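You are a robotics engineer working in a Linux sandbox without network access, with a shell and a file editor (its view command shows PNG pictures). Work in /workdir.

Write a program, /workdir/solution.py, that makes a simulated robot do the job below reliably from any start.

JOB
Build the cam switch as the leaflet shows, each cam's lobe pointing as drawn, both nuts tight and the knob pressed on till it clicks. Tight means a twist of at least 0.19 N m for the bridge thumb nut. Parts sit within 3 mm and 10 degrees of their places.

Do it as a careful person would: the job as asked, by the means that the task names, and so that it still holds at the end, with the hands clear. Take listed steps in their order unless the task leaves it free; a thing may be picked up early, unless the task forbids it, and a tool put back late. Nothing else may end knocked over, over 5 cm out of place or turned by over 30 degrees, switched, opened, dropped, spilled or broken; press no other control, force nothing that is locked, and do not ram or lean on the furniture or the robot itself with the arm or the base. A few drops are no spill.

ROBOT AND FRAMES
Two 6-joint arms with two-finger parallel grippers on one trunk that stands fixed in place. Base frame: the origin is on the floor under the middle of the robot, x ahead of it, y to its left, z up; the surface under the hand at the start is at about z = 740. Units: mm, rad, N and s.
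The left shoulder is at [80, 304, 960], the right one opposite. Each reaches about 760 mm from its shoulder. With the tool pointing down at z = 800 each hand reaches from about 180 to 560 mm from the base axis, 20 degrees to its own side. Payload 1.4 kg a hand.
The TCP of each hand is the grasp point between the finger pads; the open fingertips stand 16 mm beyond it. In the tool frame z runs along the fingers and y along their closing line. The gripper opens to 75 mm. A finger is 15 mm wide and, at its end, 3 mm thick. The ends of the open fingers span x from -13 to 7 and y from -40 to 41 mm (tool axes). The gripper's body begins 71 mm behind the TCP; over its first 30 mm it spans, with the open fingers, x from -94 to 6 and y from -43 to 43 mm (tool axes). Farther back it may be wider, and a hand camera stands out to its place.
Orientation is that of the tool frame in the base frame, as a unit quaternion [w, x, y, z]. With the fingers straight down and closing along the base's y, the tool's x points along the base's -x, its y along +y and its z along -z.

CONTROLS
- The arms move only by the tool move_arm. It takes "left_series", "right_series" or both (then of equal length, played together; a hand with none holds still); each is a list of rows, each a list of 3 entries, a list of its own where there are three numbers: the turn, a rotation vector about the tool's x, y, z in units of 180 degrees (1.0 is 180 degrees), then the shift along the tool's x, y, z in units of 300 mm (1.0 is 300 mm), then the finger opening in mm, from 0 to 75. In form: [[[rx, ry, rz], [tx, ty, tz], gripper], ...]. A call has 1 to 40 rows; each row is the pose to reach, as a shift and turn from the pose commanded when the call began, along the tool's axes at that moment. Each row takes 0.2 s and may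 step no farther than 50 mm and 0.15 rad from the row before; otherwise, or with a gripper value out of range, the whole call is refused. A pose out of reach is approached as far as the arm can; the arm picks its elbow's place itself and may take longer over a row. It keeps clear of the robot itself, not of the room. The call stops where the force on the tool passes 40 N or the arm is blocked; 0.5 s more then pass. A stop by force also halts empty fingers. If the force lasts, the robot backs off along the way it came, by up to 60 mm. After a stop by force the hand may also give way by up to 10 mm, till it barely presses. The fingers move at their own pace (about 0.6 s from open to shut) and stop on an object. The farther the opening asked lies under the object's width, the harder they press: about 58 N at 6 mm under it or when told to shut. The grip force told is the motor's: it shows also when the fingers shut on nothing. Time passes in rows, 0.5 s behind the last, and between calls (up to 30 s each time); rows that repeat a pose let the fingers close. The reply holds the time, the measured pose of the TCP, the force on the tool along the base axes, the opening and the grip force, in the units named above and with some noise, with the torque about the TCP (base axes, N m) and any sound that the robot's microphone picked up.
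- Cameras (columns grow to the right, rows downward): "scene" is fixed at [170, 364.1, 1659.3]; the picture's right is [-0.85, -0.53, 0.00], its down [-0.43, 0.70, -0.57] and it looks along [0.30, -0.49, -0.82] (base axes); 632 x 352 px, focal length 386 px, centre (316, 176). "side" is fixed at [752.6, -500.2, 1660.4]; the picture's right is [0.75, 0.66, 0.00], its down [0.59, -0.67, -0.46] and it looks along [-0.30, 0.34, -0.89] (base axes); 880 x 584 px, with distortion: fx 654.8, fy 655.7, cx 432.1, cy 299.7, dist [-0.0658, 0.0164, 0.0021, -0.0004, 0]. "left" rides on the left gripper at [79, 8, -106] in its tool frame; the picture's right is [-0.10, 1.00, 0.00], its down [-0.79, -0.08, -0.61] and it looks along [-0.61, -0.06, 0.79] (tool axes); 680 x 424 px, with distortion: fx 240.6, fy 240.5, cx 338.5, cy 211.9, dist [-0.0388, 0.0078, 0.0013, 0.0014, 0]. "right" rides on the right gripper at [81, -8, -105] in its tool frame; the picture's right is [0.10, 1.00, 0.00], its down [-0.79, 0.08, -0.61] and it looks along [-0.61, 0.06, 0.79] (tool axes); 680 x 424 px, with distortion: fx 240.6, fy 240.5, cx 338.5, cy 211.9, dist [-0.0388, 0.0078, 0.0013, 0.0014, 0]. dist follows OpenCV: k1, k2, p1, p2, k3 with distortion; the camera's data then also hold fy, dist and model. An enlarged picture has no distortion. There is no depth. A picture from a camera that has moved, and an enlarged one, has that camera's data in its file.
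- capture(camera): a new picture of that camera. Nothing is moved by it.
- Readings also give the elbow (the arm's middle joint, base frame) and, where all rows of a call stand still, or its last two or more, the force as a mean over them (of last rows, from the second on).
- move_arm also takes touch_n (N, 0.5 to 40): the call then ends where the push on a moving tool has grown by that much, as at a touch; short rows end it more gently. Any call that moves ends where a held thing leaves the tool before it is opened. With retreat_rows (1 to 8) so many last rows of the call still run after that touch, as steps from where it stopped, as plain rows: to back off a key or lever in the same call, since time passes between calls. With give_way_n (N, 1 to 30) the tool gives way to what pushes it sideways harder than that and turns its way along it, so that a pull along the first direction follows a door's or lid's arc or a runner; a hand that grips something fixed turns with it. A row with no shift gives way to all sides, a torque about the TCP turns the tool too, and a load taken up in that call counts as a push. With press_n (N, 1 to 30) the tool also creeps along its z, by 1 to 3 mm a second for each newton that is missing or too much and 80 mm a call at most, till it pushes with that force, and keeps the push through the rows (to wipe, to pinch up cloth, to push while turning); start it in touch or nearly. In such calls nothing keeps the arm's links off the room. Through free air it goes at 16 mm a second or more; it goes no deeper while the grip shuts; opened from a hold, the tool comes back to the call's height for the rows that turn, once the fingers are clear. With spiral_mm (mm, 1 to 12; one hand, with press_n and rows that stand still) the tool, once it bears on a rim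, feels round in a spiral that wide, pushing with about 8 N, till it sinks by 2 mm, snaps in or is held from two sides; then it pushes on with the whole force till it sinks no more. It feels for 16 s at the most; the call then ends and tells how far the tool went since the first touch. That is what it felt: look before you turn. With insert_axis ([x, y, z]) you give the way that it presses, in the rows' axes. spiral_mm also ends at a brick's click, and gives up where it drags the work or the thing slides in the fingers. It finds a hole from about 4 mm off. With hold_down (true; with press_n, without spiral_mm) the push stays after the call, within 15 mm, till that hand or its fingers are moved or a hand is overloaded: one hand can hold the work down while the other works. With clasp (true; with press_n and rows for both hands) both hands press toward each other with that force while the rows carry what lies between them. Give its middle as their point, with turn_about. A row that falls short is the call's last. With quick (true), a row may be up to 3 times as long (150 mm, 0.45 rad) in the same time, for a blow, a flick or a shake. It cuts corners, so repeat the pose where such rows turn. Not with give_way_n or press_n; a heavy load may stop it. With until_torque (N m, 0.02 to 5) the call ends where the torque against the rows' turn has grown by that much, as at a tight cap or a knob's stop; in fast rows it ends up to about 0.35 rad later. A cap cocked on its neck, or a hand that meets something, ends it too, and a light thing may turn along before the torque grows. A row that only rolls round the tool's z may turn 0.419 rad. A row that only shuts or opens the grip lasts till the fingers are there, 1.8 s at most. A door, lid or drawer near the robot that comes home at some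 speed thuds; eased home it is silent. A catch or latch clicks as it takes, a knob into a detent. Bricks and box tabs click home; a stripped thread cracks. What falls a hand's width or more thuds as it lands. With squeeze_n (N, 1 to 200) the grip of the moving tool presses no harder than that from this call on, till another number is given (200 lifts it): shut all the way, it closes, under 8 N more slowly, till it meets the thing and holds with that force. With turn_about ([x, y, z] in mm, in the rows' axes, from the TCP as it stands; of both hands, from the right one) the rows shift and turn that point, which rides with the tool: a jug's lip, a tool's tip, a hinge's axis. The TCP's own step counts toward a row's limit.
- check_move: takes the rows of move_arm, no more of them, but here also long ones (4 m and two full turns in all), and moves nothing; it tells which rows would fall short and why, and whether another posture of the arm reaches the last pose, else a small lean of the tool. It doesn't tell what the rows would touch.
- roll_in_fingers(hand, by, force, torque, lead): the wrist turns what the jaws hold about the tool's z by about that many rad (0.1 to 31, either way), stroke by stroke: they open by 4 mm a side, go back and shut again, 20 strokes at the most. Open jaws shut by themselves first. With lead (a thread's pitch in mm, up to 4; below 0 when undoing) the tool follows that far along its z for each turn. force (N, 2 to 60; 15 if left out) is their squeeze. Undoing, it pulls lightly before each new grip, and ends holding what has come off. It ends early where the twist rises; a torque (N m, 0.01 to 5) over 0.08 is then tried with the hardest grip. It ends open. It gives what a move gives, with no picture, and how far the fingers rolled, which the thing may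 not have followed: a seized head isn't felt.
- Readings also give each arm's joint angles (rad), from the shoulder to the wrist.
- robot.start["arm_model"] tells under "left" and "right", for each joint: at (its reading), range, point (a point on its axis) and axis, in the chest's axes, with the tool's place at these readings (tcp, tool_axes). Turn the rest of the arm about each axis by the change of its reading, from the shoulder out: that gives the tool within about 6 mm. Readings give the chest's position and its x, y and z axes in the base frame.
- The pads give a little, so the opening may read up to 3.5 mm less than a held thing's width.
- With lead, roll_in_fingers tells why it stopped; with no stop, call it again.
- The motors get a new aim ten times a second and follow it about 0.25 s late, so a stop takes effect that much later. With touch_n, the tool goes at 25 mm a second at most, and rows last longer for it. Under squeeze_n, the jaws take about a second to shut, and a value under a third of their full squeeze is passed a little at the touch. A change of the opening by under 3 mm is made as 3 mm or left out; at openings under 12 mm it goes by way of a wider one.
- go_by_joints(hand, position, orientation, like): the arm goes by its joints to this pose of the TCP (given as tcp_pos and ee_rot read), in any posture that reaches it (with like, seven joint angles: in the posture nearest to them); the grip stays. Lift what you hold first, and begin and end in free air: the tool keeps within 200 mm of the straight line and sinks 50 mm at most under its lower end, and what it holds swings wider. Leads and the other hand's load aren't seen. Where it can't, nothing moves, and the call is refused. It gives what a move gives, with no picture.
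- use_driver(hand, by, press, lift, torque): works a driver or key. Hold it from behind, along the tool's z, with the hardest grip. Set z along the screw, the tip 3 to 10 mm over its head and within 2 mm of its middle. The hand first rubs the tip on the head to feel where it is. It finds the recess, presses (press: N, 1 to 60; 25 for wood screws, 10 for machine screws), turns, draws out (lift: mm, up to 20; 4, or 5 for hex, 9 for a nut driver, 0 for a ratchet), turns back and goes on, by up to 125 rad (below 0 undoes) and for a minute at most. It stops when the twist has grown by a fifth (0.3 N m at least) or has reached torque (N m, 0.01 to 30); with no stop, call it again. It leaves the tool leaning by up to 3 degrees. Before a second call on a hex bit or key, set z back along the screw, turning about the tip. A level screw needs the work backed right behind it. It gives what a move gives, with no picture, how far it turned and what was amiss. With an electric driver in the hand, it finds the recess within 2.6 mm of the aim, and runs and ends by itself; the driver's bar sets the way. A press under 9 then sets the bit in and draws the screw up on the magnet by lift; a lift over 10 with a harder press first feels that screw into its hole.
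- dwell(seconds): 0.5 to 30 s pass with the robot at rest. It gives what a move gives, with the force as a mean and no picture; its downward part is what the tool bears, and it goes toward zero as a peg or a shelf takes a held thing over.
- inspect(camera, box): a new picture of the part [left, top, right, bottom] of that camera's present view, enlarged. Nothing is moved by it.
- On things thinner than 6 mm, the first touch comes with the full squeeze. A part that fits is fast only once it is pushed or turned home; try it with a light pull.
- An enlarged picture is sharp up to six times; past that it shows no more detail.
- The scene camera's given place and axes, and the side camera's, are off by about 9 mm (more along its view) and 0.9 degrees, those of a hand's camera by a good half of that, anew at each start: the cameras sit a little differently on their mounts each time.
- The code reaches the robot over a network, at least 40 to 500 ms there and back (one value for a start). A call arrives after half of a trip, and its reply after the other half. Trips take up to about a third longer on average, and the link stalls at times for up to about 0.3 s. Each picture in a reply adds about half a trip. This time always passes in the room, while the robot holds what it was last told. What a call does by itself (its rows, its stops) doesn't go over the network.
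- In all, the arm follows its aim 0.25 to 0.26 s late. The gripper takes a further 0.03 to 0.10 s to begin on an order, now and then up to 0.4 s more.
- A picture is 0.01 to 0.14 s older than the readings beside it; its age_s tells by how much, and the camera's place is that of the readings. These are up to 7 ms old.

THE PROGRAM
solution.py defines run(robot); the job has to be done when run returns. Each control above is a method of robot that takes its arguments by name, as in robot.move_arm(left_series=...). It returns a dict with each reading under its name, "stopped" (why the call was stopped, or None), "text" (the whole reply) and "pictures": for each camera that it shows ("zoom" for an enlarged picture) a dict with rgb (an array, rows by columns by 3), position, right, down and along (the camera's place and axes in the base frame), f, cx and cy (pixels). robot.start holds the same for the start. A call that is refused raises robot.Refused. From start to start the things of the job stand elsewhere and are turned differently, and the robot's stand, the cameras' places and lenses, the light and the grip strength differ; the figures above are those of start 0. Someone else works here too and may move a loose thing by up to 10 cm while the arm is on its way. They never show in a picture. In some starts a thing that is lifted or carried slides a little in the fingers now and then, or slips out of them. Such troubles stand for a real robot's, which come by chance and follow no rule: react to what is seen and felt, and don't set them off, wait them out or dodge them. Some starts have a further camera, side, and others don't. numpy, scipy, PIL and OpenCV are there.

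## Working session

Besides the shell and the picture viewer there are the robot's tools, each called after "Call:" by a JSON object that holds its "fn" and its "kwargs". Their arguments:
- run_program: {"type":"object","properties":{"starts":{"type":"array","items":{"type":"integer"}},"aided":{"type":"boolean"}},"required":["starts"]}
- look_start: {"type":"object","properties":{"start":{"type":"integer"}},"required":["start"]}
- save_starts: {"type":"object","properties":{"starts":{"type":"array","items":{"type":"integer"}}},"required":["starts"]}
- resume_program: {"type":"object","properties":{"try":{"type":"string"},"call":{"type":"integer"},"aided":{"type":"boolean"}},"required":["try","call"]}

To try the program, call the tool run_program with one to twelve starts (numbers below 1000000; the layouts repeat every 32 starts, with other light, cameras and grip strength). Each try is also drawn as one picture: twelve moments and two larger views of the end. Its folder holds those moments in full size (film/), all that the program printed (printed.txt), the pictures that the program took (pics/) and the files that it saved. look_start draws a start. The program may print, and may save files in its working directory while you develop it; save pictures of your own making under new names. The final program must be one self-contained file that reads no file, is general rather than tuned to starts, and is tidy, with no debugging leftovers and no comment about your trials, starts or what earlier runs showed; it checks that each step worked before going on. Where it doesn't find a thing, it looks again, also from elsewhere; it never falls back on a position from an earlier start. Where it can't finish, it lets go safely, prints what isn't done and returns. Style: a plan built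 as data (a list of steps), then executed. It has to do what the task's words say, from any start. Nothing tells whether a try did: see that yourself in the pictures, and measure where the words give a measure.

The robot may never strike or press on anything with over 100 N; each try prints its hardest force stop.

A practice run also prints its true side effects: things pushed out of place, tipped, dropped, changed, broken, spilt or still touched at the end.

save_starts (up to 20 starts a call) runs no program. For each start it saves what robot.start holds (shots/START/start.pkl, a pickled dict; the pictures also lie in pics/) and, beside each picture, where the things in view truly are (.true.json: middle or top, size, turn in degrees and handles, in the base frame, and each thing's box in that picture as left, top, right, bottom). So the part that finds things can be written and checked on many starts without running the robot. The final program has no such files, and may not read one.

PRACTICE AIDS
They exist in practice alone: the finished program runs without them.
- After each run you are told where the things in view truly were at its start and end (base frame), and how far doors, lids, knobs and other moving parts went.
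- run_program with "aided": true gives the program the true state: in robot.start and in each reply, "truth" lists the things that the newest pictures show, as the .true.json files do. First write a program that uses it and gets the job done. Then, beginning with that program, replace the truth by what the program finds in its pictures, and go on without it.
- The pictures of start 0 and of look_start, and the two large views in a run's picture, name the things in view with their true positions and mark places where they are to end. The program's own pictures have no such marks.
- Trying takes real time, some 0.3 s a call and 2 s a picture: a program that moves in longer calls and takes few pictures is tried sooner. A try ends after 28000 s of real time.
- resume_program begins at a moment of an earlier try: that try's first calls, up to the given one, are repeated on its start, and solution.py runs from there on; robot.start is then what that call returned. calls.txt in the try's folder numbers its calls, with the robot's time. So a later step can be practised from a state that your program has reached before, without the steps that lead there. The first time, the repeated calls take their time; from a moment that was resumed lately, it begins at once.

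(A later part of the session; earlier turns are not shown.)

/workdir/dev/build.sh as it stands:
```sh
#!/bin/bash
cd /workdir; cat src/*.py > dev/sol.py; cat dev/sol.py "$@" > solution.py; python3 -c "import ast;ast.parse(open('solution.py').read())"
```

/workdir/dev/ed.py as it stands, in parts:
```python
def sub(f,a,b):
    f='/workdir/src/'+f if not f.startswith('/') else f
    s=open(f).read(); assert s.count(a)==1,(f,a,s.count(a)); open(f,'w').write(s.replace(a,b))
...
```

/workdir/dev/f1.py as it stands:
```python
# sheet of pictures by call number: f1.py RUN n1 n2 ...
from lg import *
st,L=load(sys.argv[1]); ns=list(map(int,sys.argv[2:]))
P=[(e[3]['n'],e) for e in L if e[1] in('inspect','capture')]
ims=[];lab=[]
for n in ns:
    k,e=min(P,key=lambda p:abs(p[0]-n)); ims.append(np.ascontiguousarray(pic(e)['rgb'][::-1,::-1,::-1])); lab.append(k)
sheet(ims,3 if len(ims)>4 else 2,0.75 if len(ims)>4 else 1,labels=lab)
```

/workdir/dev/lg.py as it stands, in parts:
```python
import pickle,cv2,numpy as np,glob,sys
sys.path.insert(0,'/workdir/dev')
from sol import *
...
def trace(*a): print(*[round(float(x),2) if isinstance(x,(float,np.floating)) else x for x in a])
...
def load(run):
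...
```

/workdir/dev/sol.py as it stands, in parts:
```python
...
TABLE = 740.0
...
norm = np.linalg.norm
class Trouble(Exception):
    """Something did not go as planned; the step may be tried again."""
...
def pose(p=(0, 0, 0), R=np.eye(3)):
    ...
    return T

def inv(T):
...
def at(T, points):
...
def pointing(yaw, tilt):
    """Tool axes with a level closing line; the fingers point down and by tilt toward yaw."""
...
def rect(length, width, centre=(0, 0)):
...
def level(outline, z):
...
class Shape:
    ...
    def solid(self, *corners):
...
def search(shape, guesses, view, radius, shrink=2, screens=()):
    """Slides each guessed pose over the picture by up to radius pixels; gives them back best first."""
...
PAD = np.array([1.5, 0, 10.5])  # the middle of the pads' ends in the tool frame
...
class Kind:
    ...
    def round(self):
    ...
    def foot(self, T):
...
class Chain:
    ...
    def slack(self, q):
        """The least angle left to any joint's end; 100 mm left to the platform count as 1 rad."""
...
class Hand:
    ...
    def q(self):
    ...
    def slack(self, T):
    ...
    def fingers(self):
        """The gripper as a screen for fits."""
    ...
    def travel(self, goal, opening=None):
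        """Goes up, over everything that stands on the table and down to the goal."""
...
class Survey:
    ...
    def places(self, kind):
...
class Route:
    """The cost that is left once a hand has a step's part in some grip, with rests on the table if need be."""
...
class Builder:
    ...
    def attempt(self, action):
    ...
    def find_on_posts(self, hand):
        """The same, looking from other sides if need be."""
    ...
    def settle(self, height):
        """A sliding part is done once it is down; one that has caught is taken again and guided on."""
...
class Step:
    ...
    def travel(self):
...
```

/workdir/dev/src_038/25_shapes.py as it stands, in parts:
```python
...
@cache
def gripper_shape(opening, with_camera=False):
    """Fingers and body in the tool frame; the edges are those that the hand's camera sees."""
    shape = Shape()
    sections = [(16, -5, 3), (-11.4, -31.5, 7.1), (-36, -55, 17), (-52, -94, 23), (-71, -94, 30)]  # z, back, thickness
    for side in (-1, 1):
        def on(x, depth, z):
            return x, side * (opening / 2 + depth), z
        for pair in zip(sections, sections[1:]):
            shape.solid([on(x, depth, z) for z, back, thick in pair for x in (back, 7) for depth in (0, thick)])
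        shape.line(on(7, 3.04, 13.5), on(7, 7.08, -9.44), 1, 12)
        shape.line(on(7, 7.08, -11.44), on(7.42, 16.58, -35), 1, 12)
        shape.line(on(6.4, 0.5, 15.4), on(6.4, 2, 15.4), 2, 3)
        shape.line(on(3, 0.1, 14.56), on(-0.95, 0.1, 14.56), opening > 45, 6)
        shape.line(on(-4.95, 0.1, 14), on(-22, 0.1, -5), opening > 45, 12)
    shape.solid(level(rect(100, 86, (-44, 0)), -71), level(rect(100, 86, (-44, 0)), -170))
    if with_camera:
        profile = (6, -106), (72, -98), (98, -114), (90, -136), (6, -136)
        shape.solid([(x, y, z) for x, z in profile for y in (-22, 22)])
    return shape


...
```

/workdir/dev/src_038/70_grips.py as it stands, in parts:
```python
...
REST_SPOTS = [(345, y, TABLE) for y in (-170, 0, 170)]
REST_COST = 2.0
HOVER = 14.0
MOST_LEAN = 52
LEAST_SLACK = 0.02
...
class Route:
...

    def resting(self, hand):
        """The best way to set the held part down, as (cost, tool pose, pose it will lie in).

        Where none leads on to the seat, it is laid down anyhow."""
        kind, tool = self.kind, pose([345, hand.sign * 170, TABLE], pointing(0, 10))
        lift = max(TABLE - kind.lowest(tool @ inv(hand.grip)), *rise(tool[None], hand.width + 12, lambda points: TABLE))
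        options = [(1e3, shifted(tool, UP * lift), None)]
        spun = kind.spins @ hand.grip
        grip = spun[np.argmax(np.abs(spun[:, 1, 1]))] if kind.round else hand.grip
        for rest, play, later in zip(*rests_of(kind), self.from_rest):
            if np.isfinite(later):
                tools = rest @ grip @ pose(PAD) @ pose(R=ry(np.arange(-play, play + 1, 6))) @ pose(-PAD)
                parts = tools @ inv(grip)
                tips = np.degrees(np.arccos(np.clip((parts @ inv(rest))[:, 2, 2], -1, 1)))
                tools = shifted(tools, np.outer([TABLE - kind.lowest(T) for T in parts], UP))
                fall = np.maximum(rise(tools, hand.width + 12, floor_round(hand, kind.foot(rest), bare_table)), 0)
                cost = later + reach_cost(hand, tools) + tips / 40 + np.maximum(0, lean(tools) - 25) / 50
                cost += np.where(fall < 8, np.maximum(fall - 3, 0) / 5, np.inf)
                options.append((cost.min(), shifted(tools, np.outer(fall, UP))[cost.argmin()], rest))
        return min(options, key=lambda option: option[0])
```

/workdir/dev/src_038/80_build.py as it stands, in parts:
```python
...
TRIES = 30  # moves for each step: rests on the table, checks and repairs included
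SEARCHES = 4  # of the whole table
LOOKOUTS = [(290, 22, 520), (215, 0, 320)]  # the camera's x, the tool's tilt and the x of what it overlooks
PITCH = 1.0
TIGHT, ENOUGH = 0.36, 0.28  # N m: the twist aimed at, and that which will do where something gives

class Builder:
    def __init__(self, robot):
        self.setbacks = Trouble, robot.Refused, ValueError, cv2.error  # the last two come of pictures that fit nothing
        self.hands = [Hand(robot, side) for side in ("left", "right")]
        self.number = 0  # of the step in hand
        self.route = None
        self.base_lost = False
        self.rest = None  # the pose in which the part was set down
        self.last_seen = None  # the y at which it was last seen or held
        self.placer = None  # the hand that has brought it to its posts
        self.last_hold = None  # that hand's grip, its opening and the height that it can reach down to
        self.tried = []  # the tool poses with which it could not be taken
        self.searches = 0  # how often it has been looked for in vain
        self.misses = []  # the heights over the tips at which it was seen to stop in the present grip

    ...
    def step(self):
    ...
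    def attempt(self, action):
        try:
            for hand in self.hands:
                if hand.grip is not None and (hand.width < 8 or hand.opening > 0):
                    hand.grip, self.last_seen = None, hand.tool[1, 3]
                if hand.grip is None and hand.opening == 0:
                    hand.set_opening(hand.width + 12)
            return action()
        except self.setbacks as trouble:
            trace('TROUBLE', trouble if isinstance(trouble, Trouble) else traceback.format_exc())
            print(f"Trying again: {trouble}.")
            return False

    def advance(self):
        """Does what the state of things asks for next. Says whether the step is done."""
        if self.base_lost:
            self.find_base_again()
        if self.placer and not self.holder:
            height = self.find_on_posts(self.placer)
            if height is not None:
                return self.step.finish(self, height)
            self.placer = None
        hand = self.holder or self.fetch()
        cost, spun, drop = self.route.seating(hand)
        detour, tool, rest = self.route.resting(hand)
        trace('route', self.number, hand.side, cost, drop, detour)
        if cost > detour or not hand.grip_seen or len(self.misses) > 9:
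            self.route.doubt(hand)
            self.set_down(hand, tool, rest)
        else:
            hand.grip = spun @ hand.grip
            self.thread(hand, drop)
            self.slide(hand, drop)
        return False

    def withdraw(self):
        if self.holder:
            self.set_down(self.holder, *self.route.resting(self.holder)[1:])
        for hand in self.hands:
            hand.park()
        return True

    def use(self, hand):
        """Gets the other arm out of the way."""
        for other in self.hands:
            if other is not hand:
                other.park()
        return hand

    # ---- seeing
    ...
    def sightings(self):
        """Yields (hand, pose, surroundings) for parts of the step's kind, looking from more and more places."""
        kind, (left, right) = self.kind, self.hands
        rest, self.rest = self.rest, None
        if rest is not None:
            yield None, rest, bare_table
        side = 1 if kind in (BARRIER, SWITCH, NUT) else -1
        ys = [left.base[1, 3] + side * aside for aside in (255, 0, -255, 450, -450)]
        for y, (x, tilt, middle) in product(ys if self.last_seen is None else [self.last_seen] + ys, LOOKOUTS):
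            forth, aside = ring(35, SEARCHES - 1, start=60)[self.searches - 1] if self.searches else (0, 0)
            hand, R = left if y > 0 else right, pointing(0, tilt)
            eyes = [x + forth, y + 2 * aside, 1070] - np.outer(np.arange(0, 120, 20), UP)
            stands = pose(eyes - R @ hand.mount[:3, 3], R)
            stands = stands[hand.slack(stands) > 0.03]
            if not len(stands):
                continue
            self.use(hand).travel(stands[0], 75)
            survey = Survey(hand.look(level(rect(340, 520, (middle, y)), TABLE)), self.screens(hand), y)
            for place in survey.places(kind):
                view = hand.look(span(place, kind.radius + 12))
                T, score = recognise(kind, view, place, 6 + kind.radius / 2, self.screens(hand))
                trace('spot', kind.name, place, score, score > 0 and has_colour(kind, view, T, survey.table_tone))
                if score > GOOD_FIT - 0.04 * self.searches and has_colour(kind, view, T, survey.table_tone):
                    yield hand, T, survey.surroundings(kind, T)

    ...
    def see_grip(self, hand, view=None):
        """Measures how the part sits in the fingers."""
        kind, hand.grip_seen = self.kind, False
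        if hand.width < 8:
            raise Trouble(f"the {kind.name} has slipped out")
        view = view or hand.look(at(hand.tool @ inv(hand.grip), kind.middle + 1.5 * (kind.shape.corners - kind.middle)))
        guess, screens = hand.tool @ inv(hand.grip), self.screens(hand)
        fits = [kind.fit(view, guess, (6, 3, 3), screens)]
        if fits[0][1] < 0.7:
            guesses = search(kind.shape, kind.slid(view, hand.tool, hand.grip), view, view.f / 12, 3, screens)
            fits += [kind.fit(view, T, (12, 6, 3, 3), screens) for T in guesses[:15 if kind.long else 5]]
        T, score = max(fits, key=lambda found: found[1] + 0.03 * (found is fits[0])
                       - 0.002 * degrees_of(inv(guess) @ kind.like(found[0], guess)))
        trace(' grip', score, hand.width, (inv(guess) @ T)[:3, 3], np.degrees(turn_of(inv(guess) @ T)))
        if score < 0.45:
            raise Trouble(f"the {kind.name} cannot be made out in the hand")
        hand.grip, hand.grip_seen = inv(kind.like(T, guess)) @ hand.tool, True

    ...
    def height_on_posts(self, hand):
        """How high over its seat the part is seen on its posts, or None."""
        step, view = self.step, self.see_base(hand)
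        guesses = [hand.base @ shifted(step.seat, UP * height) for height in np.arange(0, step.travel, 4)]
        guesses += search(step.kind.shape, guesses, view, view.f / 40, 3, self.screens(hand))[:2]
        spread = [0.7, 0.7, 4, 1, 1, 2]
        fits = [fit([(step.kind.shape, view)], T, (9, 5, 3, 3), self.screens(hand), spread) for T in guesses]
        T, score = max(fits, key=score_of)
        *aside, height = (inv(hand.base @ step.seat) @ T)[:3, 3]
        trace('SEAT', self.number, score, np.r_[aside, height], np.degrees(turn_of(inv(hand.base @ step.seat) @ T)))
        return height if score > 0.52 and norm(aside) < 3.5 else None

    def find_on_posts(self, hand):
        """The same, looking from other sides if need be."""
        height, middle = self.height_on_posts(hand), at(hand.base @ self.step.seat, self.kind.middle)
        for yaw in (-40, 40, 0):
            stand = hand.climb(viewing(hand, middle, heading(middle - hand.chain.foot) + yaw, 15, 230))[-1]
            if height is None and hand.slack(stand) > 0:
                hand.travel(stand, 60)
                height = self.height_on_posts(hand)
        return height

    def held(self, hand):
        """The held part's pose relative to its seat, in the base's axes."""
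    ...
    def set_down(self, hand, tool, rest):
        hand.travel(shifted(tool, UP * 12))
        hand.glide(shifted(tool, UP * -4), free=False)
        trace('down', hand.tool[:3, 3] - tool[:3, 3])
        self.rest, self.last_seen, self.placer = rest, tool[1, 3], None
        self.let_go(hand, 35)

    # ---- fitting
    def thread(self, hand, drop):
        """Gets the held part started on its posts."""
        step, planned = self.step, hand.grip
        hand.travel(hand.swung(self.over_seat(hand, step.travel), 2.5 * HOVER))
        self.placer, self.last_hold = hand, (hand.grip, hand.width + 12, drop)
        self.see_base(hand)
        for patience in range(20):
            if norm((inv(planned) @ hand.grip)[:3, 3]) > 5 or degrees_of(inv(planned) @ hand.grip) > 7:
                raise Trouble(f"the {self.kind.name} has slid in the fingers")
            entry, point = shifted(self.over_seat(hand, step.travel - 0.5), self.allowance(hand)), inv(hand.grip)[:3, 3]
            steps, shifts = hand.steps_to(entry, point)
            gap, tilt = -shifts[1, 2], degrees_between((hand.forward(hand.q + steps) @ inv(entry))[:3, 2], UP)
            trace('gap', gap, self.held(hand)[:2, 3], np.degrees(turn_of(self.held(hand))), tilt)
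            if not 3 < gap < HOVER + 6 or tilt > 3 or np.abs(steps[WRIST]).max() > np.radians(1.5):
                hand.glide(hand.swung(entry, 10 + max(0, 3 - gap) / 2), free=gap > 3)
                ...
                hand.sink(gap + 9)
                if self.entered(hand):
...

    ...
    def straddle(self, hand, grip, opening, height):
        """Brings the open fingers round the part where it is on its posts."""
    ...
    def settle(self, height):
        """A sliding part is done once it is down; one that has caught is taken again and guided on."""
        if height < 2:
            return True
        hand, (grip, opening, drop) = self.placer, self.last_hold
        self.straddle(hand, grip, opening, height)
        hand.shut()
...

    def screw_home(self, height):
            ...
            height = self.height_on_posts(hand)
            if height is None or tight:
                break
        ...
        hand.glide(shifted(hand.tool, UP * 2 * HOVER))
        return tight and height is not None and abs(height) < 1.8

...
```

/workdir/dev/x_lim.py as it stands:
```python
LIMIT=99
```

```bash
cd /workdir && cat dev/ed.py && grep -h "SEAT 1[345]" runs/03[5-8]*/trace.txt | python3 -c "
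import sys,re,numpy as np
R=[(int(l.split()[3]),float(re.findall(r'\[(.*?)\]',l)[1].split()[2])) for l in sys.stdin]
R=np.array(R); print(np.sort(R[R[:,0]<15,1])[-60:]); print(np.sort(R[R[:,0]==15,1]))"
python3 - <<'E'
import sys; sys.path.insert(0,'/workdir/dev')
from ed import *
import os; os.chdir('/workdir')
def S(f,a,b):
    p='/workdir/src/'+f; s=open(p).read(); assert s.count(a)==1,(f,a,s.count(a)); open(p,'w').write(s.replace(a,b))
B='80_build.py'
S(B,'''SEARCHES = 4  # of the whole table
''','''SEARCHES = 4  # of the whole table
WORK_AREA = 530  # to each side of the base; what lies beyond belongs to other work
''')
S(B,'''        self.base_lost = False
        self.rest = None''','''        self.base_lost = False
        self.laid = []  # the places where parts were set down and have not been taken up again
        self.rest = None''')
S(B,"# that hand's grip, its opening and the height","# that hand's grip, the width held and the height")
S(B,'''                if hand.grip is not None and (hand.width < 8 or hand.opening > 0):
''','''                if hand.grip is not None and (self.has_lost(hand) or hand.opening > 0):
''')
S(B,'''    def advance(self):
''','''    def has_lost(self, hand):
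        """Whether the part has left the fingers. At the posts they may then have shut on those instead."""
        *aside, height = self.held(hand)[:3, 3]
        at_posts = self.placer is hand and norm(aside) < 12 and height < self.step.travel + 5
        return hand.width < (self.last_hold[1] - 2 if at_posts else 8)

    def advance(self):
''')
S(B,'''            if height is not None:
                return self.step.finish''','''            if np.isfinite(height):
                return self.step.finish''')
S(B,"detour, tool, rest = self.route.resting(hand)","detour, tool, rest = self.route.resting(hand, self.laid)")
S(B,"*self.route.resting(self.holder)[1:]","*self.route.resting(self.holder, self.laid)[1:]")
S(B,'''            for place in survey.places(kind):
                view =''','''            for place in survey.places(kind):
                if abs(place[1] - left.base[1, 3]) > WORK_AREA:
                    continue
                view =''')
S(B,'''        if hand.width < 8:
            raise Trouble(f"the {kind.name} has slipped out")''','''        if self.has_lost(hand):
            raise Trouble(f"the {kind.name} has slipped out")''')
S(B,'on its posts, or None."""','on its posts; inf where it is not seen there."""')
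S(B,"norm(aside) < 3.5 else None","norm(aside) < 3.5 else np.inf")
S(B,'"""The same, looking from other sides if need be."""','"""The same, looking from other sides too where it is not seen or seems to have caught."""')
S(B,'''            if height is None and hand.slack(stand) > 0:
                hand.travel(stand, 60)
                height = self.height_on_posts(hand)
''','''            if height > self.step.stop + SEATED and hand.slack(stand) > 0:
                hand.travel(stand, 60)
                height = min(height, self.height_on_posts(hand))
''')
S(B,"PITCH = 1.0\n","SEATED = 2.0  # a part that is seen lower than this over its seat is down\nPITCH = 1.0\n")
S(B,'''                    raise
                return hand''','''                    raise
                self.laid = [place for place in self.laid if norm((place - T[:3, 3])[:2]) > CROWDED]
                return hand''')
S(B,'''        self.rest, self.last_seen, self.placer = rest, tool[1, 3], None
''','''        self.rest, self.last_seen, self.placer = rest, tool[1, 3], None
        self.laid.append(at(tool, PAD))
''')
S(B,"(hand.grip, hand.width + 12, drop)","(hand.grip, hand.width, drop)")
S(B,'''        if height < 2:
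            return True
        hand, (grip, opening, drop) = self.placer, self.last_hold
        self.straddle(hand, grip, opening, height)''','''        if height < SEATED:
            return True
        hand, (grip, width, drop) = self.placer, self.last_hold
        self.straddle(hand, grip, width + 12, height)''')
S(B,"if height is None or tight:","if np.isinf(height) or tight:")
S(B,"return tight and height is not None and abs(height) < 1.8","return tight and abs(height) < 1.8")
G='70_grips.py'
S(G,"REST_COST = 2.0\n","REST_COST = 2.0\nCROWDED = 70  # a rest spot this near to a part that lies there is taken\n")
S(G,'''    def resting(self, hand):
        """The best way to set the held part down, as (cost, tool pose, pose it will lie in).

        Where none leads on to the seat, it is laid down anyhow."""
        kind, tool = self.kind, pose([345, hand.sign * 170, TABLE], pointing(0, 10))
''','''    def resting(self, hand, laid):
        """The best way to set the held part down, clear of the laid ones, as (cost, tool pose, pose it will lie in).

        Where none leads on to the seat, it is laid down anyhow."""
        def crowding(place):
            return 5 * sum(norm((place - other)[:2]) < CROWDED for other in laid)
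        kind, tool = self.kind, pose(min(REST_SPOTS[1 + hand.sign], REST_SPOTS[1], key=crowding), pointing(0, 10))
''')
S(G,'''                cost += np.where(fall < 8, np.maximum(fall - 3, 0) / 5, np.inf)
''','''                cost += np.where(fall < 8, np.maximum(fall - 3, 0) / 5, np.inf) + crowding(kind.foot(rest))
''')
S('25_shapes.py','''    shape.solid(level(rect(100, 86, (-44, 0)), -71), level(rect(100, 86, (-44, 0)), -170))
    if with_camera:
''','''    body = rect(100, 86, (-44, 0))
    shape.solid(level(body, -66 if as_obstacle else -71), level(body, -170))
    if as_obstacle:
''')
S('25_shapes.py','''def gripper_shape(opening, with_camera=False):
    """Fingers and body in the tool frame; the edges are those that the hand's camera sees."""''','''def gripper_shape(opening, as_obstacle=False):
    """Fingers and body in the tool frame, with the edges that the hand's camera sees.

    As an obstacle it has that camera on it, and a margin before the body."""''')
E
dev/build.sh; grep -n "None" src/80_build.py | head -40
```

```text
def sub(f,a,b):
    f='/workdir/src/'+f if not f.startswith('/') else f
    s=open(f).read(); assert s.count(a)==1,(f,a,s.count(a)); open(f,'w').write(s.replace(a,b))
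def cut(f,a,b,new):
    "replace from the start of a up to (not including) b"
    f='/workdir/src/'+f if not f.startswith('/') else f
    s=open(f).read(); assert s.count(a)==1,(f,a,s.count(a)); i=s.index(a); j=len(s) if b is None else s.index(b,i+1); open(f,'w').write(s[:i]+new+s[j:])
[5.29 5.32 5.32 5.34 5.35 5.42 5.42 5.48 5.49 5.53 5.54 5.56 5.58 5.6
 5.65 5.69 5.73 5.74 5.75 5.76 5.77 5.8  5.81 5.84 5.86 5.86 5.87 5.88
 5.9  5.91 5.92 5.96 6.01 6.02 6.04 6.04 6.05 6.05 6.07 6.1  6.11 6.18
 6.2  6.2  6.2  6.25 6.27 6.35 6.36 6.36 6.38 6.39 6.4  6.45 6.56 6.58
 6.67 6.73 6.77 7.68]
[-0.07  0.01  0.06  0.07  0.09  0.19  0.21  0.22  0.22  0.28  0.28  0.31
  0.31  0.32  0.34  0.34  0.39  0.39  0.4   0.42  0.43  0.43  0.45  0.46
  0.48  0.53  0.56  0.58  0.59  0.59  0.68  0.68  0.75  0.79  1.17  1.27
  1.32  1.34  1.34  1.37  1.38  1.4   1.4   1.44  1.45  1.45  1.49  1.49
  1.5   1.53  1.53  1.55  1.55  1.56  1.58  1.61  1.61  1.64  1.64  1.67
  1.67  1.68  1.7   1.73  1.74  1.74  1.75  1.84  2.09  2.41]
17:        self.route = None
20:        self.rest = None  # the pose in which the part was set down
21:        self.last_seen = None  # the y at which it was last seen or held
22:        self.placer = None  # the hand that has brought it to its posts
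23:        self.last_hold = None  # that hand's grip, the width held and the height that it can reach down to
38:        return next((hand for hand in self.hands if hand.grip is not None), None)
59:        self.rest = self.last_seen = self.placer = None
69:                if hand.grip is not None and (self.has_lost(hand) or hand.opening > 0):
70:                    hand.grip, self.last_seen = None, hand.tool[1, 3]
71:                if hand.grip is None and hand.opening == 0:
93:            self.placer = None
129:        rest, self.rest = self.rest, None
130:        if rest is not None:
131:            yield None, rest, bare_table
134:        for y, (x, tilt, middle) in product(ys if self.last_seen is None else [self.last_seen] + ys, LOOKOUTS):
166:    def see_grip(self, hand, view=None):
187:        part = hand.base @ step.seat if hand.grip is None else hand.tool @ inv(hand.grip)
190:        screens = [hand.fingers(), (step.kind.shape, part if hand.grip is None else hand.tool @ inv(hand.grip))]
201:        if hand.grip is not None:
240:    def over_seat(self, hand, height, grip=None):
242:        return hand.base @ shifted(self.step.seat, UP * height) @ (hand.grip if grip is None else grip)
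300:        hand.grip = None
307:        self.rest, self.last_seen, self.placer = rest, tool[1, 3], None
```

```bash
cd /workdir && cat dev/mkres.py; head -c 600 dev/x_exp.py; echo; cat dev/t.sh; python3 - <<'E'
import sys; sys.path.insert(0,'/workdir/dev')
import os; os.chdir('/workdir/dev')
from lg import *
st,L=load('038_start113')
print([(e[3]['n'],e[2].get('step'),e[2].get('midstep')) for e in L if e[1]=='note' and 'state' in e[2] and 150<e[3]['n']<205])
E
```

```text
# mkres.py RUN:N ... -> dev/x_res.py (state after call N; N=sK means start of step K)
from lg import *
import base64,zlib
items=[]
for a in sys.argv[1:]:
    run,n=a.split(':'); st,L=load(run)
    S=[(e[3]['n'],e[2]['state']) for e in L if e[1]=='note' and 'state' in e[2]]
    if n[0]=='s': n=[k for k,s in S if s['number']==int(n[1:])][0]
    n=int(n); near=[k for k,s in S if abs(k-n)<8]
    assert n in near,near
    state=[s for k,s in S if k==n][-1]
    r=[e[3] for e in L if e[1]!='note' and e[3]['n']==n][0]
    sig=np.r_[r['left_tcp_pos'],r['right_tcp_pos']] if 'left_tcp_pos' in r else np.tile(r['pictures']['zoom']['position'],2)
    st=dict(st); st['pictures']={c:{**p,'rgb':p['rgb'].shape} for c,p in st['pictures'].items() if c in('left','right')}
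    last=[e[3] for e in L if e[1]!='note' and e[3]['n']<=n and 'left_tcp_pos' in e[3]][-1]
    sig=np.r_[last['left_tcp_pos'],last['right_tcp_pos']]
    for h in state['hands']: h.setdefault('reply',{k:v for k,v in last.items() if k!='pictures'})
    items.append((sig,n,st,state)); print(run,n,'step',state['number'])
open('/workdir/dev/x_res.py','w').write('RES=%r\n'%base64.b64encode(zlib.compress(pickle.dumps(items))).decode())
def EXPERIMENT(b):
    hand=b.placer
    hand.shut(); q=hand.q
    def show(tag,f,ok): print(tag,f,hand.reply[hand.side+'_force'],np.round(hand.read[:3,3],1),np.round(hand.q-q,3),ok,hand.reply.get('heard'),(hand.reply['stopped'] or '')[:18],hand.reply['clock'])
    for f in range(10,44,4):
        ok=hand.send([q+hand.pressing(q,f)]); show('one',f,ok)
    hand.send([q]*3); show('rel',0,True)
    for f in range(10,44,4):
        ok=hand.send([q+hand.pressing(q,f)]*2); show('two',f,ok)
    hand.send([q]*3); show('rel',0,True)
    b.let_go(hand,28); print(b.find_on_posts(hand))

#!/bin/bash
# t.sh RUN FROM TO : trace lines for calls FROM..TO
awk -v a=$2 -v b=$3 '{n=substr($1,2)+0; if (n>=a && n<=b) print}' /workdir/runs/$1/trace.txt | grep -v "lineup" | sed 's/  */ /g; s/\[ /[/g; s/^\[\([0-9]*\) [0-9]*\]/\1/' | cut -c1-${4:-130}
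[(152, None, True), (155, None, True), (158, None, True), (161, None, True), (162, None, True), (163, None, True), (164, None, True), (165, None, True), (166, None, True), (167, None, True), (173, None, True), (174, None, True), (175, None, True), (181, None, True), (182, None, True), (183, None, True), (189, None, True), (191, None, True), (196, None, True), (199, None, True)]
```

```bash
cd /workdir/dev && python3 mkres.py 038_start113:191 && cat > x_exp.py <<'E'
def EXPERIMENT(b):
    b.route = Route(b.hands, b.number); g,w,d = b.last_hold; b.last_hold=(g,w-12,d)
    print('height',b.find_on_posts(b.placer))
    print('settle',b.attempt(lambda: b.settle(2.5)))
    print('advance',b.attempt(b.advance))
    print('withdraw',b.attempt(b.withdraw))
E
cd .. && dev/build.sh dev/rec.py dev/x_main.py dev/x_lim.py dev/x_res.py dev/x_exp.py
```

```text
038_start113 191 step 2
```

Call:
{"fn": "resume_program", "kwargs": {"try": "038_start113", "call": 191}}

```text
start 113: the program ran to its end; ended at 333 s after 18 calls; force stops 0; side effects: none; picture: runs/039_start113/film.png
truly, at the start (base frame, mm): cam switch base middle [525.0, 39.0, 789.0], turned -113.0 degrees; fibre barrier middle [550.0, 333.0, 757.0], turned -90.0 degrees; lever switch middle [654.0, 280.0, 745.0], turned 7.0 degrees; red cam middle [429.0, -168.0, 754.0], turned 156.0 degrees; fibre barrier middle [550.0, 281.0, 757.0], turned -90.0 degrees; lever switch middle [584.0, 386.0, 745.0], turned -93.0 degrees; yellow cam middle [435.0, -225.0, 756.0], turned -162.0 degrees; fibre barrier middle [550.0, 229.0, 757.0], turned -90.0 degrees; lever switch middle [429.0, 259.0, 750.0], turned -14.0 degrees; blue cam middle [492.0, -276.0, 756.0], turned -94.0 degrees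; fibre barrier middle [550.0, 177.0, 757.0], turned -90.0 degrees; lever switch middle [480.0, 178.0, 753.0], turned -90.0 degrees; white cam middle [635.0, -97.0, 756.0], turned 96.0 degrees; switch bridge middle [640.0, -204.0, 751.0], turned 104.0 degrees; bridge thumb nut middle [437.0, 352.0, 755.0], turned -115.0 degrees; bridge thumb nut middle [628.0, 193.0, 755.0], turned -61.0 degrees
truly, at the end (base frame, mm): cam switch base middle [525.0, 39.0, 789.0], turned -113.0 degrees; fibre barrier middle [550.0, 333.0, 757.0], turned -90.0 degrees; lever switch middle [654.0, 280.0, 745.0], turned 7.0 degrees; red cam middle [523.0, 26.0, 764.0], turned -23.0 degrees; fibre barrier middle [550.0, 281.0, 757.0], turned -90.0 degrees; lever switch middle [584.0, 386.0, 745.0], turned -93.0 degrees; yellow cam middle [435.0, -225.0, 756.0], turned -162.0 degrees; fibre barrier middle [550.0, 229.0, 757.0], turned -90.0 degrees; lever switch middle [429.0, 259.0, 750.0], turned -14.0 degrees; blue cam middle [492.0, -276.0, 756.0], turned -94.0 degrees; fibre barrier middle [532.0, 55.0, 758.0], turned -113.0 degrees; lever switch middle [532.0, 56.0, 766.0], turned -112.0 degrees; white cam middle [635.0, -97.0, 756.0], turned 96.0 degrees; switch bridge middle [640.0, -204.0, 751.0], turned 104.0 degrees; bridge thumb nut middle [437.0, 352.0, 755.0], turned -115.0 degrees; bridge thumb nut middle [628.0, 193.0, 755.0], turned -61.0 degrees
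resumed at 191 sig miss 0.37416573867738806
height -0.009176753654287495
Trying again: the red cam has slipped out.
settle False
advance True
withdraw True
real 71 cpu 6 MB 126
```

```bash
cd /workdir && cat > dev/q25.py <<'E'
import glob,re,numpy as np
n=0
for f in sorted(glob.glob('/workdir/runs/03[2-8]*/trace.txt')):
    if '113' in f: continue
    L=[l for l in open(f).read().splitlines() if 'lineup' not in l]
    for i,l in enumerate(L):
        m=re.search(r'=== step \d+ (.*)',l)
        if m: k=m[1]
        m=re.search(r'sunk (\S+) \[(.*?)\]',l)
        if m and 'sunk' not in L[i-1]:
            n+=1; r=float(m[2].split()[2])
            if r>3:
                j=i
                while 'sunk' in L[j]: j+=1
                res=[re.search(r'\[([^\[]*?)\]$',x)[1].split()[2] for x in L[i:j]]
                print(f.split('/')[3],k,m[1],res,'|',' '.join(L[j].split()[2:4]),'|',' '.join(L[j+1].split()[2:12])[:60],'|',' '.join(L[j+2].split()[2:9])[:40])
print(n)
E
python3 dev/q25.py; cat > dev/q26.py <<'E'
from lg import *
import glob
for d in sorted(glob.glob('/workdir/runs/03[3-8]*/log.pkl')):
    run=d.split('/')[3]
    if '113' in run: continue
    st,L=load(run); base=None
    for e in L:
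        if e[1]=='note' and 'base' in e[2] and e[2]['base'] is not None: base=e[2]['base']
        if e[1]=='move_arm' and e[3].get('stopped'):
            side='left' if 'left_series' in e[2] else 'right'
            p=np.array(e[3][side+'_tcp_pos']); q=np.linalg.inv(base)@np.r_[p,1]
            print(run,e[0],e[3]['n'],e[3]['stopped'][:40],p.round(),q[:3].round())
E
cd dev; python3 q26.py
```

```text
033_start56 switch 5.74 ['5.34', '5.25', '5.21'] | closed 27.4 | grip 0.59 27.4 [-0.3 -0.03 -1.07] [1.96 0.58 2.29] | route 10 left inf 0.0 2.35
033_start57 switch 8.77 ['4.06', '3.96', '3.86'] | closed 27.2 | grip 0.63 27.2 [-0.67 -0.05 0.33] [-0.58 0.36 -0.64] | route 1 right 0.0 0.0 2.11
033_start77 blue cam 9.22 ['5.15', '-0.13'] | closed 28.4 | grip 0.78 28.4 [ 0.59 0.17 -0.12] [ 0.2 -0.03 | route 8 left 0.15 0.0 2.29
033_start78 barrier 5.57 ['3.87', '0.69'] | closed 33.3 | grip 0.69 33.3 [-1.77 0.01 -0.13] [-0.15 -0.07 0.31] | route 0 left 0.01 0.2 2.61
033_start82 switch 5.91 ['3.05', '-0.15'] | closed 27.5 | grip 0.6 27.5 [ 0.12 -0.63 0.68] [ 0.97 -0.17 | route 10 left inf 0.0 5.39
033_start84 switch 7.65 ['3.94', '1.36', '-2.41'] | closed 27.2 | grip 0.68 27.2 [-0.8 -0.14 -0.23] [ 0.26 -0.22 0.59] | route 10 left 0.48 1.13 2.3
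033_start84 bridge 7.59 ['3.94', '0.72'] | closed 29.0 | grip 0.43 29.0 [ 4.89 -2.26 12.64] [ -2.35 -15.49 | TROUBLE the bridge cannot be made out
035_start59 switch 4.47 ['4.1', '0.94'] | closed 27.1 | grip 0.59 27.1 [-0.41 -0.16 0.31] [ 0.25 -0.09 0.6 | route 4 left inf 0.0 2.3
035_start60 barrier 7.76 ['3.28', '-0.87'] | closed 33.2 | grip 0.69 33.2 [ 0.27 -0.2 0.04] [-0.12 0. -0.47] | route 0 left 1.44 8.45 4.21
035_start60 switch 4.79 ['3.49', '2.39', '-1.08'] | closed 27.1 | grip 0.63 27.1 [-1.17 0.08 0.24] [0.35 0.34 0.51] | route 10 left 1.02 0.14 3.22
035_start61 switch 7.43 ['3.03', '-0.58'] | closed 26.9 | grip 0.66 26.9 [ 1.01 -0.06 0.33] [-0.17 -0.19 -0.11] | route 7 left 0.75 0.0 3.2
035_start61 switch 6.14 ['3.57', '-1.73'] | closed 26.9 | grip 0.64 26.9 [-0.63 0.11 0.3 ] [ 0.08 -0.01 | route 10 left 0.92 1.48 3.21
035_start63 barrier 8.67 ['3.75', '1.51', '-2.46'] | closed 19.0 | grip 0.74 19.0 [-0.06 -0.8 -0.23] [-0.07 -0.03 0.04] | route 0 left inf 0.0 3.14
035_start67 thumb nut 8.28 ['3.33', '-0.79'] | closed 23.6 | grip 0.73 23.6 [0.28 0.15 0.39] [ 0.13 -0.15 -17.78] | route 13 left 0.43 6.0 2.3
035_start68 white cam 5.45 ['3.13', '-0.58'] | closed 28.3 | grip 0.55 28.3 [ 0.49 -0.34 -0.28] [-0.35 -0.69 0.78] | route 11 right 1.81 13.48 3.28
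037_start118 knob 7.93 ['3.38', '-2.49'] | closed 22.1 | grip 0.67 22.1 [ 0.7 0.18 -0.38] [ 0. -0.26 | route 15 right 0.69 1.2 2.15
037_start88 bridge 8.35 ['3.85', '1.85', '-1.23'] | closed 29.4 | grip 0.81 29.4 [-0.09 0.05 0.14] [ 0.02 -0.04 -0.21] | route 12 right inf 0.0 3.27
037_start89 switch 7.92 ['3.39', '3.39', '3.29'] | closed 27.0 | grip 0.56 27.0 [-1.66 -0.14 0.42] [-1.13 -0.4 0.5 ] | route 1 right 0.0 0.0 2.11
037_start90 thumb nut 5.69 ['4.7', '0.02'] | closed 23.5 | grip 0.76 23.5 [ 0.39 -0.41 -0.63] [-0.28 0.03 -1.24] | route 14 left 0.43 6.0 2.4
037_start95 switch 8.52 ['4.78', '4.79', '4.59'] | closed 27.0 | grip 0.6 27.0 [-1.07 -0.28 0.84] [ 0.1 -1.9 0.53] | route 1 left inf 0.0 2.3
037_start95 barrier 6.69 ['3.36', '-4.04'] | closed 33.3 | grip 0.67 33.3 [-1.73 0.24 -0.61] [ 0.13 0.44 -0.97] | route 3 left inf 0.0 2.94
037_start96 thumb nut 3.82 ['3.54', '2.74', '1.13'] | closed 22.9 | grip 0.77 22.9 [ 0.33 -0.21 0.05] [ 0.03 -0.06 | route 14 left inf 6.0 2.39
037_start97 switch 10.17 ['3.69', '-2.03'] | closed 27.8 | grip 0.37 27.5 [-4.24 -0.1 -3.45] [ 1.61 19.52 -0.48] | TROUBLE the switch cannot be made out
038_start100 white cam 6.41 ['3.67', '0.49'] | closed 28.9 | grip 0.62 28.9 [ 0.62 -0.62 -0.29] [-0.73 0.36 0.11] | route 11 right inf 0.0 3.11
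038_start109 switch 7.75 ['3.03', '-1.11'] | closed 27.2 | grip 0.55 27.2 [-1.21 -0.54 -2.09] [-0.7 4.07 0.13] | route 7 left 0.64 0.0 2.43
038_start114 yellow cam 5.61 ['4.59', '-0.92'] | closed 28.8 | grip 0.66 28.8 [ 0.25 -0.61 0.31] [-0.03 -0.2 0.9 | route 5 right inf 40.03 4.22
038_start121 barrier 6.59 ['3.07', '-5.24'] | closed 33.4 | grip 0.73 33.4 [-0.46 0.11 0.65] [0.45 0.28 0.03] | route 0 left inf 0.0 3.24
038_start121 switch 9.95 ['7.03', '-1.09'] | closed 10.1 | grip 0.43 10.1 [-9.43 3.76 4.08] [ -4.8 30. -11.59] | TROUBLE the switch cannot be made out
038_start121 switch 6.56 ['3.04', '0.43'] | closed 27.2 | grip 0.69 27.2 [0.23 0.27 0.04] [-0.2 0.09 0.04] | route 4 left inf 0.0 2.11
038_start121 switch 17.6 ['11.7', '11.81', '11.7'] | closed 0.0 | TROUBLE the fingers missed the switch | spot switch [ 427.67 -875.14 753. ]
038_start121 switch 17.23 ['6.18', '6.5', '6.6'] | closed 16.1 | grip 0.46 16.1 [ -1.58 -14.21 -4.38] [-16.85 5. 3.71] | route 7 right inf 0.0 3.18
038_start121 blue cam 8.2 ['7.43', '7.33', '7.21'] | closed 27.7 | grip 0.66 27.6 [ 1.3 -0.04 0.04] [-0.61 0.23 -6.27] | route 8 right 0.0 0.0 2.0
1064
033_start55 s15 992 stopped in row 4 (left hand): the arm wa [543.  69. 851.] [ 14.   8. 108.]
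033_start55 s15 1011 stopped in row 4 (left hand): the arm wa [543.  68. 851.] [ 15.   9. 107.]
033_start55 s15 1030 stopped in row 4 (left hand): the arm wa [542.  68. 849.] [ 16.   8. 105.]
033_start55 s15 1049 stopped in row 4 (left hand): the arm wa [542.  68. 849.] [ 15.   9. 106.]
033_start55 s15 1068 stopped in row 4 (left hand): the arm wa [542.  68. 849.] [ 15.   8. 106.]
033_start55 s15 1087 stopped in row 4 (left hand): the arm wa [542.  68. 848.] [ 16.   8. 105.]
033_start55 s15 1106 stopped in row 4 (left hand): the arm wa [542.  69. 849.] [ 14.   8. 105.]
033_start55 s15 1125 stopped in row 4 (left hand): the arm wa [543.  68. 849.] [ 16.   8. 106.]
033_start55 s15 1144 stopped in row 4 (left hand): the arm wa [543.  67. 850.] [ 16.   8. 106.]
033_start55 s15 1163 stopped in row 4 (left hand): the arm wa [542.  69. 848.] [ 13.   8. 104.]
033_start55 s15 1182 stopped in row 4 (left hand): the arm wa [542.  69. 848.] [ 15.   7. 105.]
033_start55 s15 1201 stopped in row 4 (left hand): the arm wa [543.  68. 852.] [ 16.   7. 108.]
033_start55 s15 1220 stopped in row 4 (left hand): the arm wa [543.  68. 850.] [ 15.   9. 107.]
033_start55 s15 1239 stopped in row 4 (left hand): the arm wa [543.  68. 850.] [ 14.   9. 107.]
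033_start55 s15 1259 stopped in row 3 (left hand): the arm wa [543.  69. 849.] [ 14.   8. 106.]
033_start57 s13 599 stopped in row 6 (left hand): the held t [551.  78. 889.] [-174.   26.  147.]
033_start58 s15 997 stopped in row 4 (left hand): the arm wa [517.  91. 852.] [ 15.   7. 106.]
033_start78 s12 595 stopped in row 5 (left hand): the held t [460. -14. 889.] [169. -61. 145.]
033_start78 s12 613 stopped in row 6 (left hand): the held t [460. -21. 885.] [176. -62. 141.]
033_start81 s15 927 stopped in row 4 (left hand): the arm wa [515.  22. 855.] [ 15.  -2. 109.]Traceback (most recent call last):
    m, n = a.shape[-2:]
    ^^^^
ValueError: not enough values to unpack (expected 2, got 0)

During handling of the above exception, another exception occurred:

Traceback (most recent call last):
  File "/workdir/dev/q26.py", line 11, in <module>
    p=np.array(e[3][side+'_tcp_pos']); q=np.linalg.inv(base)@np.r_[p,1]
                                         ~~~~~~~~~~~~~^^^^^^
numpy.linalg.LinAlgError: 0-dimensional array given. Array must be at least two-dimensional
```

```bash
cd /workdir/dev && sed -i "s/and 'base' in e\[2\] and e\[2\]\['base'\] is not None/and 'look' in e[2] and e[2]['base'] is not None/; s/if '113' in run: continue/if '113' in run or run<'035': continue/" q26.py && python3 q26.py
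```

```text
035_start60 s15 973 stopped in row 4 (right hand): the arm w [522. -13. 851.] [ 16.   2. 107.]
035_start61 s15 932 stopped in row 4 (right hand): the arm w [538. -30. 844.] [ 16.  -7. 101.]
035_start63 s14 902 stopped in row 5 (right hand): the held  [ 356. -172.  801.] [  97. -163.   56.]
035_start66 s14 704 stopped in row 8 (left hand): the held t [630. 346. 800.] [-310.   54.   54.]
035_start68 s15 1076 stopped in row 4 (right hand): the arm w [526. -10. 860.] [ 10.  -0. 116.]
035_start68 s15 1077 stopped in row 8 (right hand): the arm w [525. -10. 857.] [ 10.  -2. 112.]
035_start68 s15 1078 stopped in row 7 (right hand): the arm w [525. -10. 855.] [ 10.  -2. 111.]
035_start70 s14 707 stopped in row 6 (left hand): the held t [622.  83. 809.] [-121.  155.   65.]
037_start88 s12 601 stopped in row 6 (right hand): the held  [ 562. -239.  880.] [308.  45. 139.]
037_start94 s13 594 stopped in row 7 (left hand): the held t [434. 194. 814.] [-238.  -78.   70.]
037_start97 s12 570 stopped in row 5 (right hand): the held  [ 577. -188.  902.] [221. -65. 158.]
038_start109 s13 770 stopped in row 18 (left hand): the held  [528. 130. 846.] [-48.  10. 105.]
038_start109 s13 786 stopped in row 14 (left hand): the held  [534. 136. 847.] [-55.  15. 104.]
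038_start121 s12 943 stopped in row 7 (right hand): the held  [ 589. -301.  798.] [182. 158.  54.]
038_start122 s13 792 stopped in row 16 (left hand): the held  [537. 148. 845.] [-43.  22. 103.]
038_start99 s13 700 stopped in row 25 (left hand): the held  [527. 126. 843.] [-42.   3.  99.]
```

```bash
cd /workdir && dev/t.sh 038_start109 752 800 110; dev/t.sh 038_start99 690 712 110; python3 - <<'E'
import sys,os; sys.path.insert(0,'/workdir/dev'); os.chdir('/workdir/dev')
from lg import *
st,L=load('038_start109')
for e in L:
    if e[1]!='note' and e[3]['n'] in(770,786): print(e[3]['stopped'], e[3]['left_gripper_width'], len(e[2]['left_series']), e[2]['left_series'][0][2])
E
```

```text
752 stroke 24.1 0.07
756 stroke 23.5 0.01
760 stroke 23.1 0.07
764 stroke 23.5 0.17
768 base 0.68 [-0.08 -0.63 -0.14] [-0.09 -0.01 -0.11]
768 SEAT 13 0.8 [0.45 -0.7 2.52] [0.29 -0.86 0.27]
770 TROUBLE the left arm was stopped on its way
773 base 0.66 [-0.27 1.43 1.34] [1.2 -0.61 0.22]
773 SEAT 13 0.76 [0.42 0.53 0.61] [-0.98 0.74 -0. ]
778 base 0.65 [-0.84 -0.74 0.71] [-0.19 0.23 -0.05]
782 stroke 23.5 0.04
786 TROUBLE the left arm was stopped on its way
789 base 0.68 [0.26 -0.82 -0.57] [-0.05 0.01 -0.04]
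789 SEAT 13 0.78 [0.15 0.27 0.47] [-0.91 0.18 -0. ]
794 base 0.66 [-0.03 1.04 0.64] [0.03 0.04 0.09]
798 stroke 23.5 0.06
690 stroke 23.2 0.02
694 stroke 24.0 0.14
698 base 0.73 [-0.29 -0.85 0.16] [-0.02 -0.01 -0.05]
698 SEAT 13 0.81 [-0.07 0.21 -0.09] [-0.39 -0.42 0. ]
700 TROUBLE the left arm was stopped on its way
703 base 0.52 [-5.69 4. -1.34] [-0.68 0.56 -0.36]
703 TROUBLE the base is not where it was
708 find base left [530.04 85.59 743.7 ] -76.42 0.72
710 base 0.74 [0.05 0.09 -0.16] [-0.12 -0.11 0.02]
710 SEAT 13 0.81 [0. 0.18 -0.02] [-0.67 0.23 -0. ]
stopped in row 18 (left hand): the held thing left the tool; the commanded pose is now the measured one 0.3 29 0.0
stopped in row 14 (left hand): the held thing left the tool; the commanded pose is now the measured one 0.0 29 0.0
```

```bash
cd /workdir/dev && python3 f1.py 038_start109 768 773 789 && cp ../v/m.png ../v/m1.png; python3 - <<'E'
from lg import *
for run,a,b in(('038_start109',760,772),('038_start99',694,702),('038_start122',786,794)):
    st,L=load(run); base=None
    for e in L:
        if e[1]=='note' and 'look' in e[2] and e[2]['base'] is not None: base=e[2]['base']
        if e[1]=='note' and 'send' in e[2] and a<=e[3]['n']<=b:
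            T=np.linalg.inv(base)@e[2]['tool']; r=[x for x in L if x[1]!='note' and x[3]['n']==e[3]['n']][0]
            print(run,e[3]['n'],len(e[2]['aims']),'pad',(T@[1.5,0,10.5,1])[:3].round(1),'z',T[:3,2].round(2),'y',T[:3,1].round(2),'w',r[3]['left_gripper_width'],r[3]['left_force'])
E
```

```text
038_start109 760 29 pad [-55.1   2.   97. ] z [ 0.21  0.04 -0.98] y [-0.23  0.97 -0.  ] w 23.1 [-3.3, 1.3, 0.3]
038_start109 761 2 pad [-54.8   1.7  96.9] z [ 0.21  0.05 -0.98] y [-0.23  0.97 -0.  ] w 38.1 [0.6, -1.0, 0.0]
038_start109 762 29 pad [-57.    0.5  96.7] z [-0.2   0.06 -0.98] y [-0.3  -0.95  0.  ] w 38.1 [0.6, 0.1, 0.7]
038_start109 763 2 pad [-56.6   0.6  96.8] z [-0.2   0.06 -0.98] y [-0.3  -0.95  0.  ] w 23.5 [0.1, 0.2, 0.0]
038_start109 764 29 pad [-55.9   1.2  94.2] z [ 0.21  0.04 -0.98] y [-0.24  0.97 -0.01] w 23.5 [5.5, -2.2, -1.2]
038_start109 765 2 pad [-55.6   1.4  94.2] z [ 0.21  0.04 -0.98] y [-0.24  0.97 -0.01] w 38.4 [0.1, 0.0, 0.3]
038_start109 766 29 pad [-57.2   0.5  95.8] z [-0.2   0.06 -0.98] y [-0.3  -0.95  0.  ] w 38.4 [5.4, -1.4, 0.5]
038_start109 769 2 pad [-56.4   0.4  96.8] z [-0.2   0.06 -0.98] y [-0.29 -0.96 -0.  ] w 23.8 [10.4, -3.8, 2.1]
038_start109 770 29 pad [-43.   15.4  94.7] z [ 0.16  0.22 -0.96] y [-0.79  0.61  0.  ] w 0.3 [-0.6, -0.2, 0.3]
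038_start109 771 2 pad [-43.3  15.5  94.8] z [ 0.17  0.22 -0.96] y [-0.79  0.61  0.  ] w 12.2 [-1.0, -0.7, 0.0]
038_start99 694 29 pad [-59.2  -5.5  93.5] z [ 0.19 -0.09 -0.98] y [ 0.28  0.96 -0.03] w 24.0 [-5.8, 0.8, 0.1]
038_start99 695 2 pad [-60.   -5.5  93.6] z [ 0.19 -0.09 -0.98] y [ 0.28  0.96 -0.03] w 38.0 [-0.5, -0.1, 0.2]
038_start99 696 29 pad [-56.5   0.7  94.1] z [-0.14  0.15 -0.98] y [-0.74 -0.68  0.  ] w 38.0 [-4.0, 2.0, -0.5]
038_start99 699 2 pad [-55.5   0.9  94.4] z [-0.14  0.15 -0.98] y [-0.74 -0.68 -0.  ] w 23.6 [10.6, -2.3, 1.5]
038_start99 700 29 pad [-40.8  -7.3  88.8] z [ 0.24 -0.09 -0.97] y [ 0.3   0.95 -0.01] w 0.0 [-1.1, 0.2, 0.5]
038_start99 701 2 pad [-40.8  -7.5  89.1] z [ 0.23 -0.09 -0.97] y [ 0.3   0.95 -0.01] w 12.0 [-6.8, 1.8, -0.9]
038_start122 787 2 pad [-55.6  -1.8  93.4] z [-0.09  0.04 -1.  ] y [-0.47 -0.88  0.  ] w 23.6 [3.5, -0.6, 1.0]
038_start122 788 29 pad [-56.1  -1.5  91.1] z [ 0.11 -0.   -0.99] y [-0.06  1.   -0.01] w 23.5 [1.6, -1.0, -1.3]
038_start122 789 2 pad [-56.7  -6.2  91.1] z [ 0.1  -0.02 -0.99] y [-0.06  1.   -0.03] w 38.2 [3.1, -0.3, 1.2]
038_start122 790 29 pad [-57.1  -5.   94.8] z [-0.1   0.03 -0.99] y [-0.47 -0.88  0.02] w 38.4 [-8.2, 1.4, -1.7]
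038_start122 791 2 pad [-55.9  -2.1  94.9] z [-0.09  0.04 -0.99] y [-0.47 -0.88  0.01] w 23.5 [-2.8, 0.8, 0.8]
038_start122 792 29 pad [-43.3  13.4  90.7] z [ 0.1   0.14 -0.98] y [-0.82  0.58 -0.  ] w 0.0 [-0.5, -0.2, 0.0]
038_start122 793 2 pad [-43.4  12.7  92.2] z [ 0.1   0.14 -0.98] y [-0.81  0.58 -0.  ] w 12.1 [3.6, 0.1, 0.7]
```

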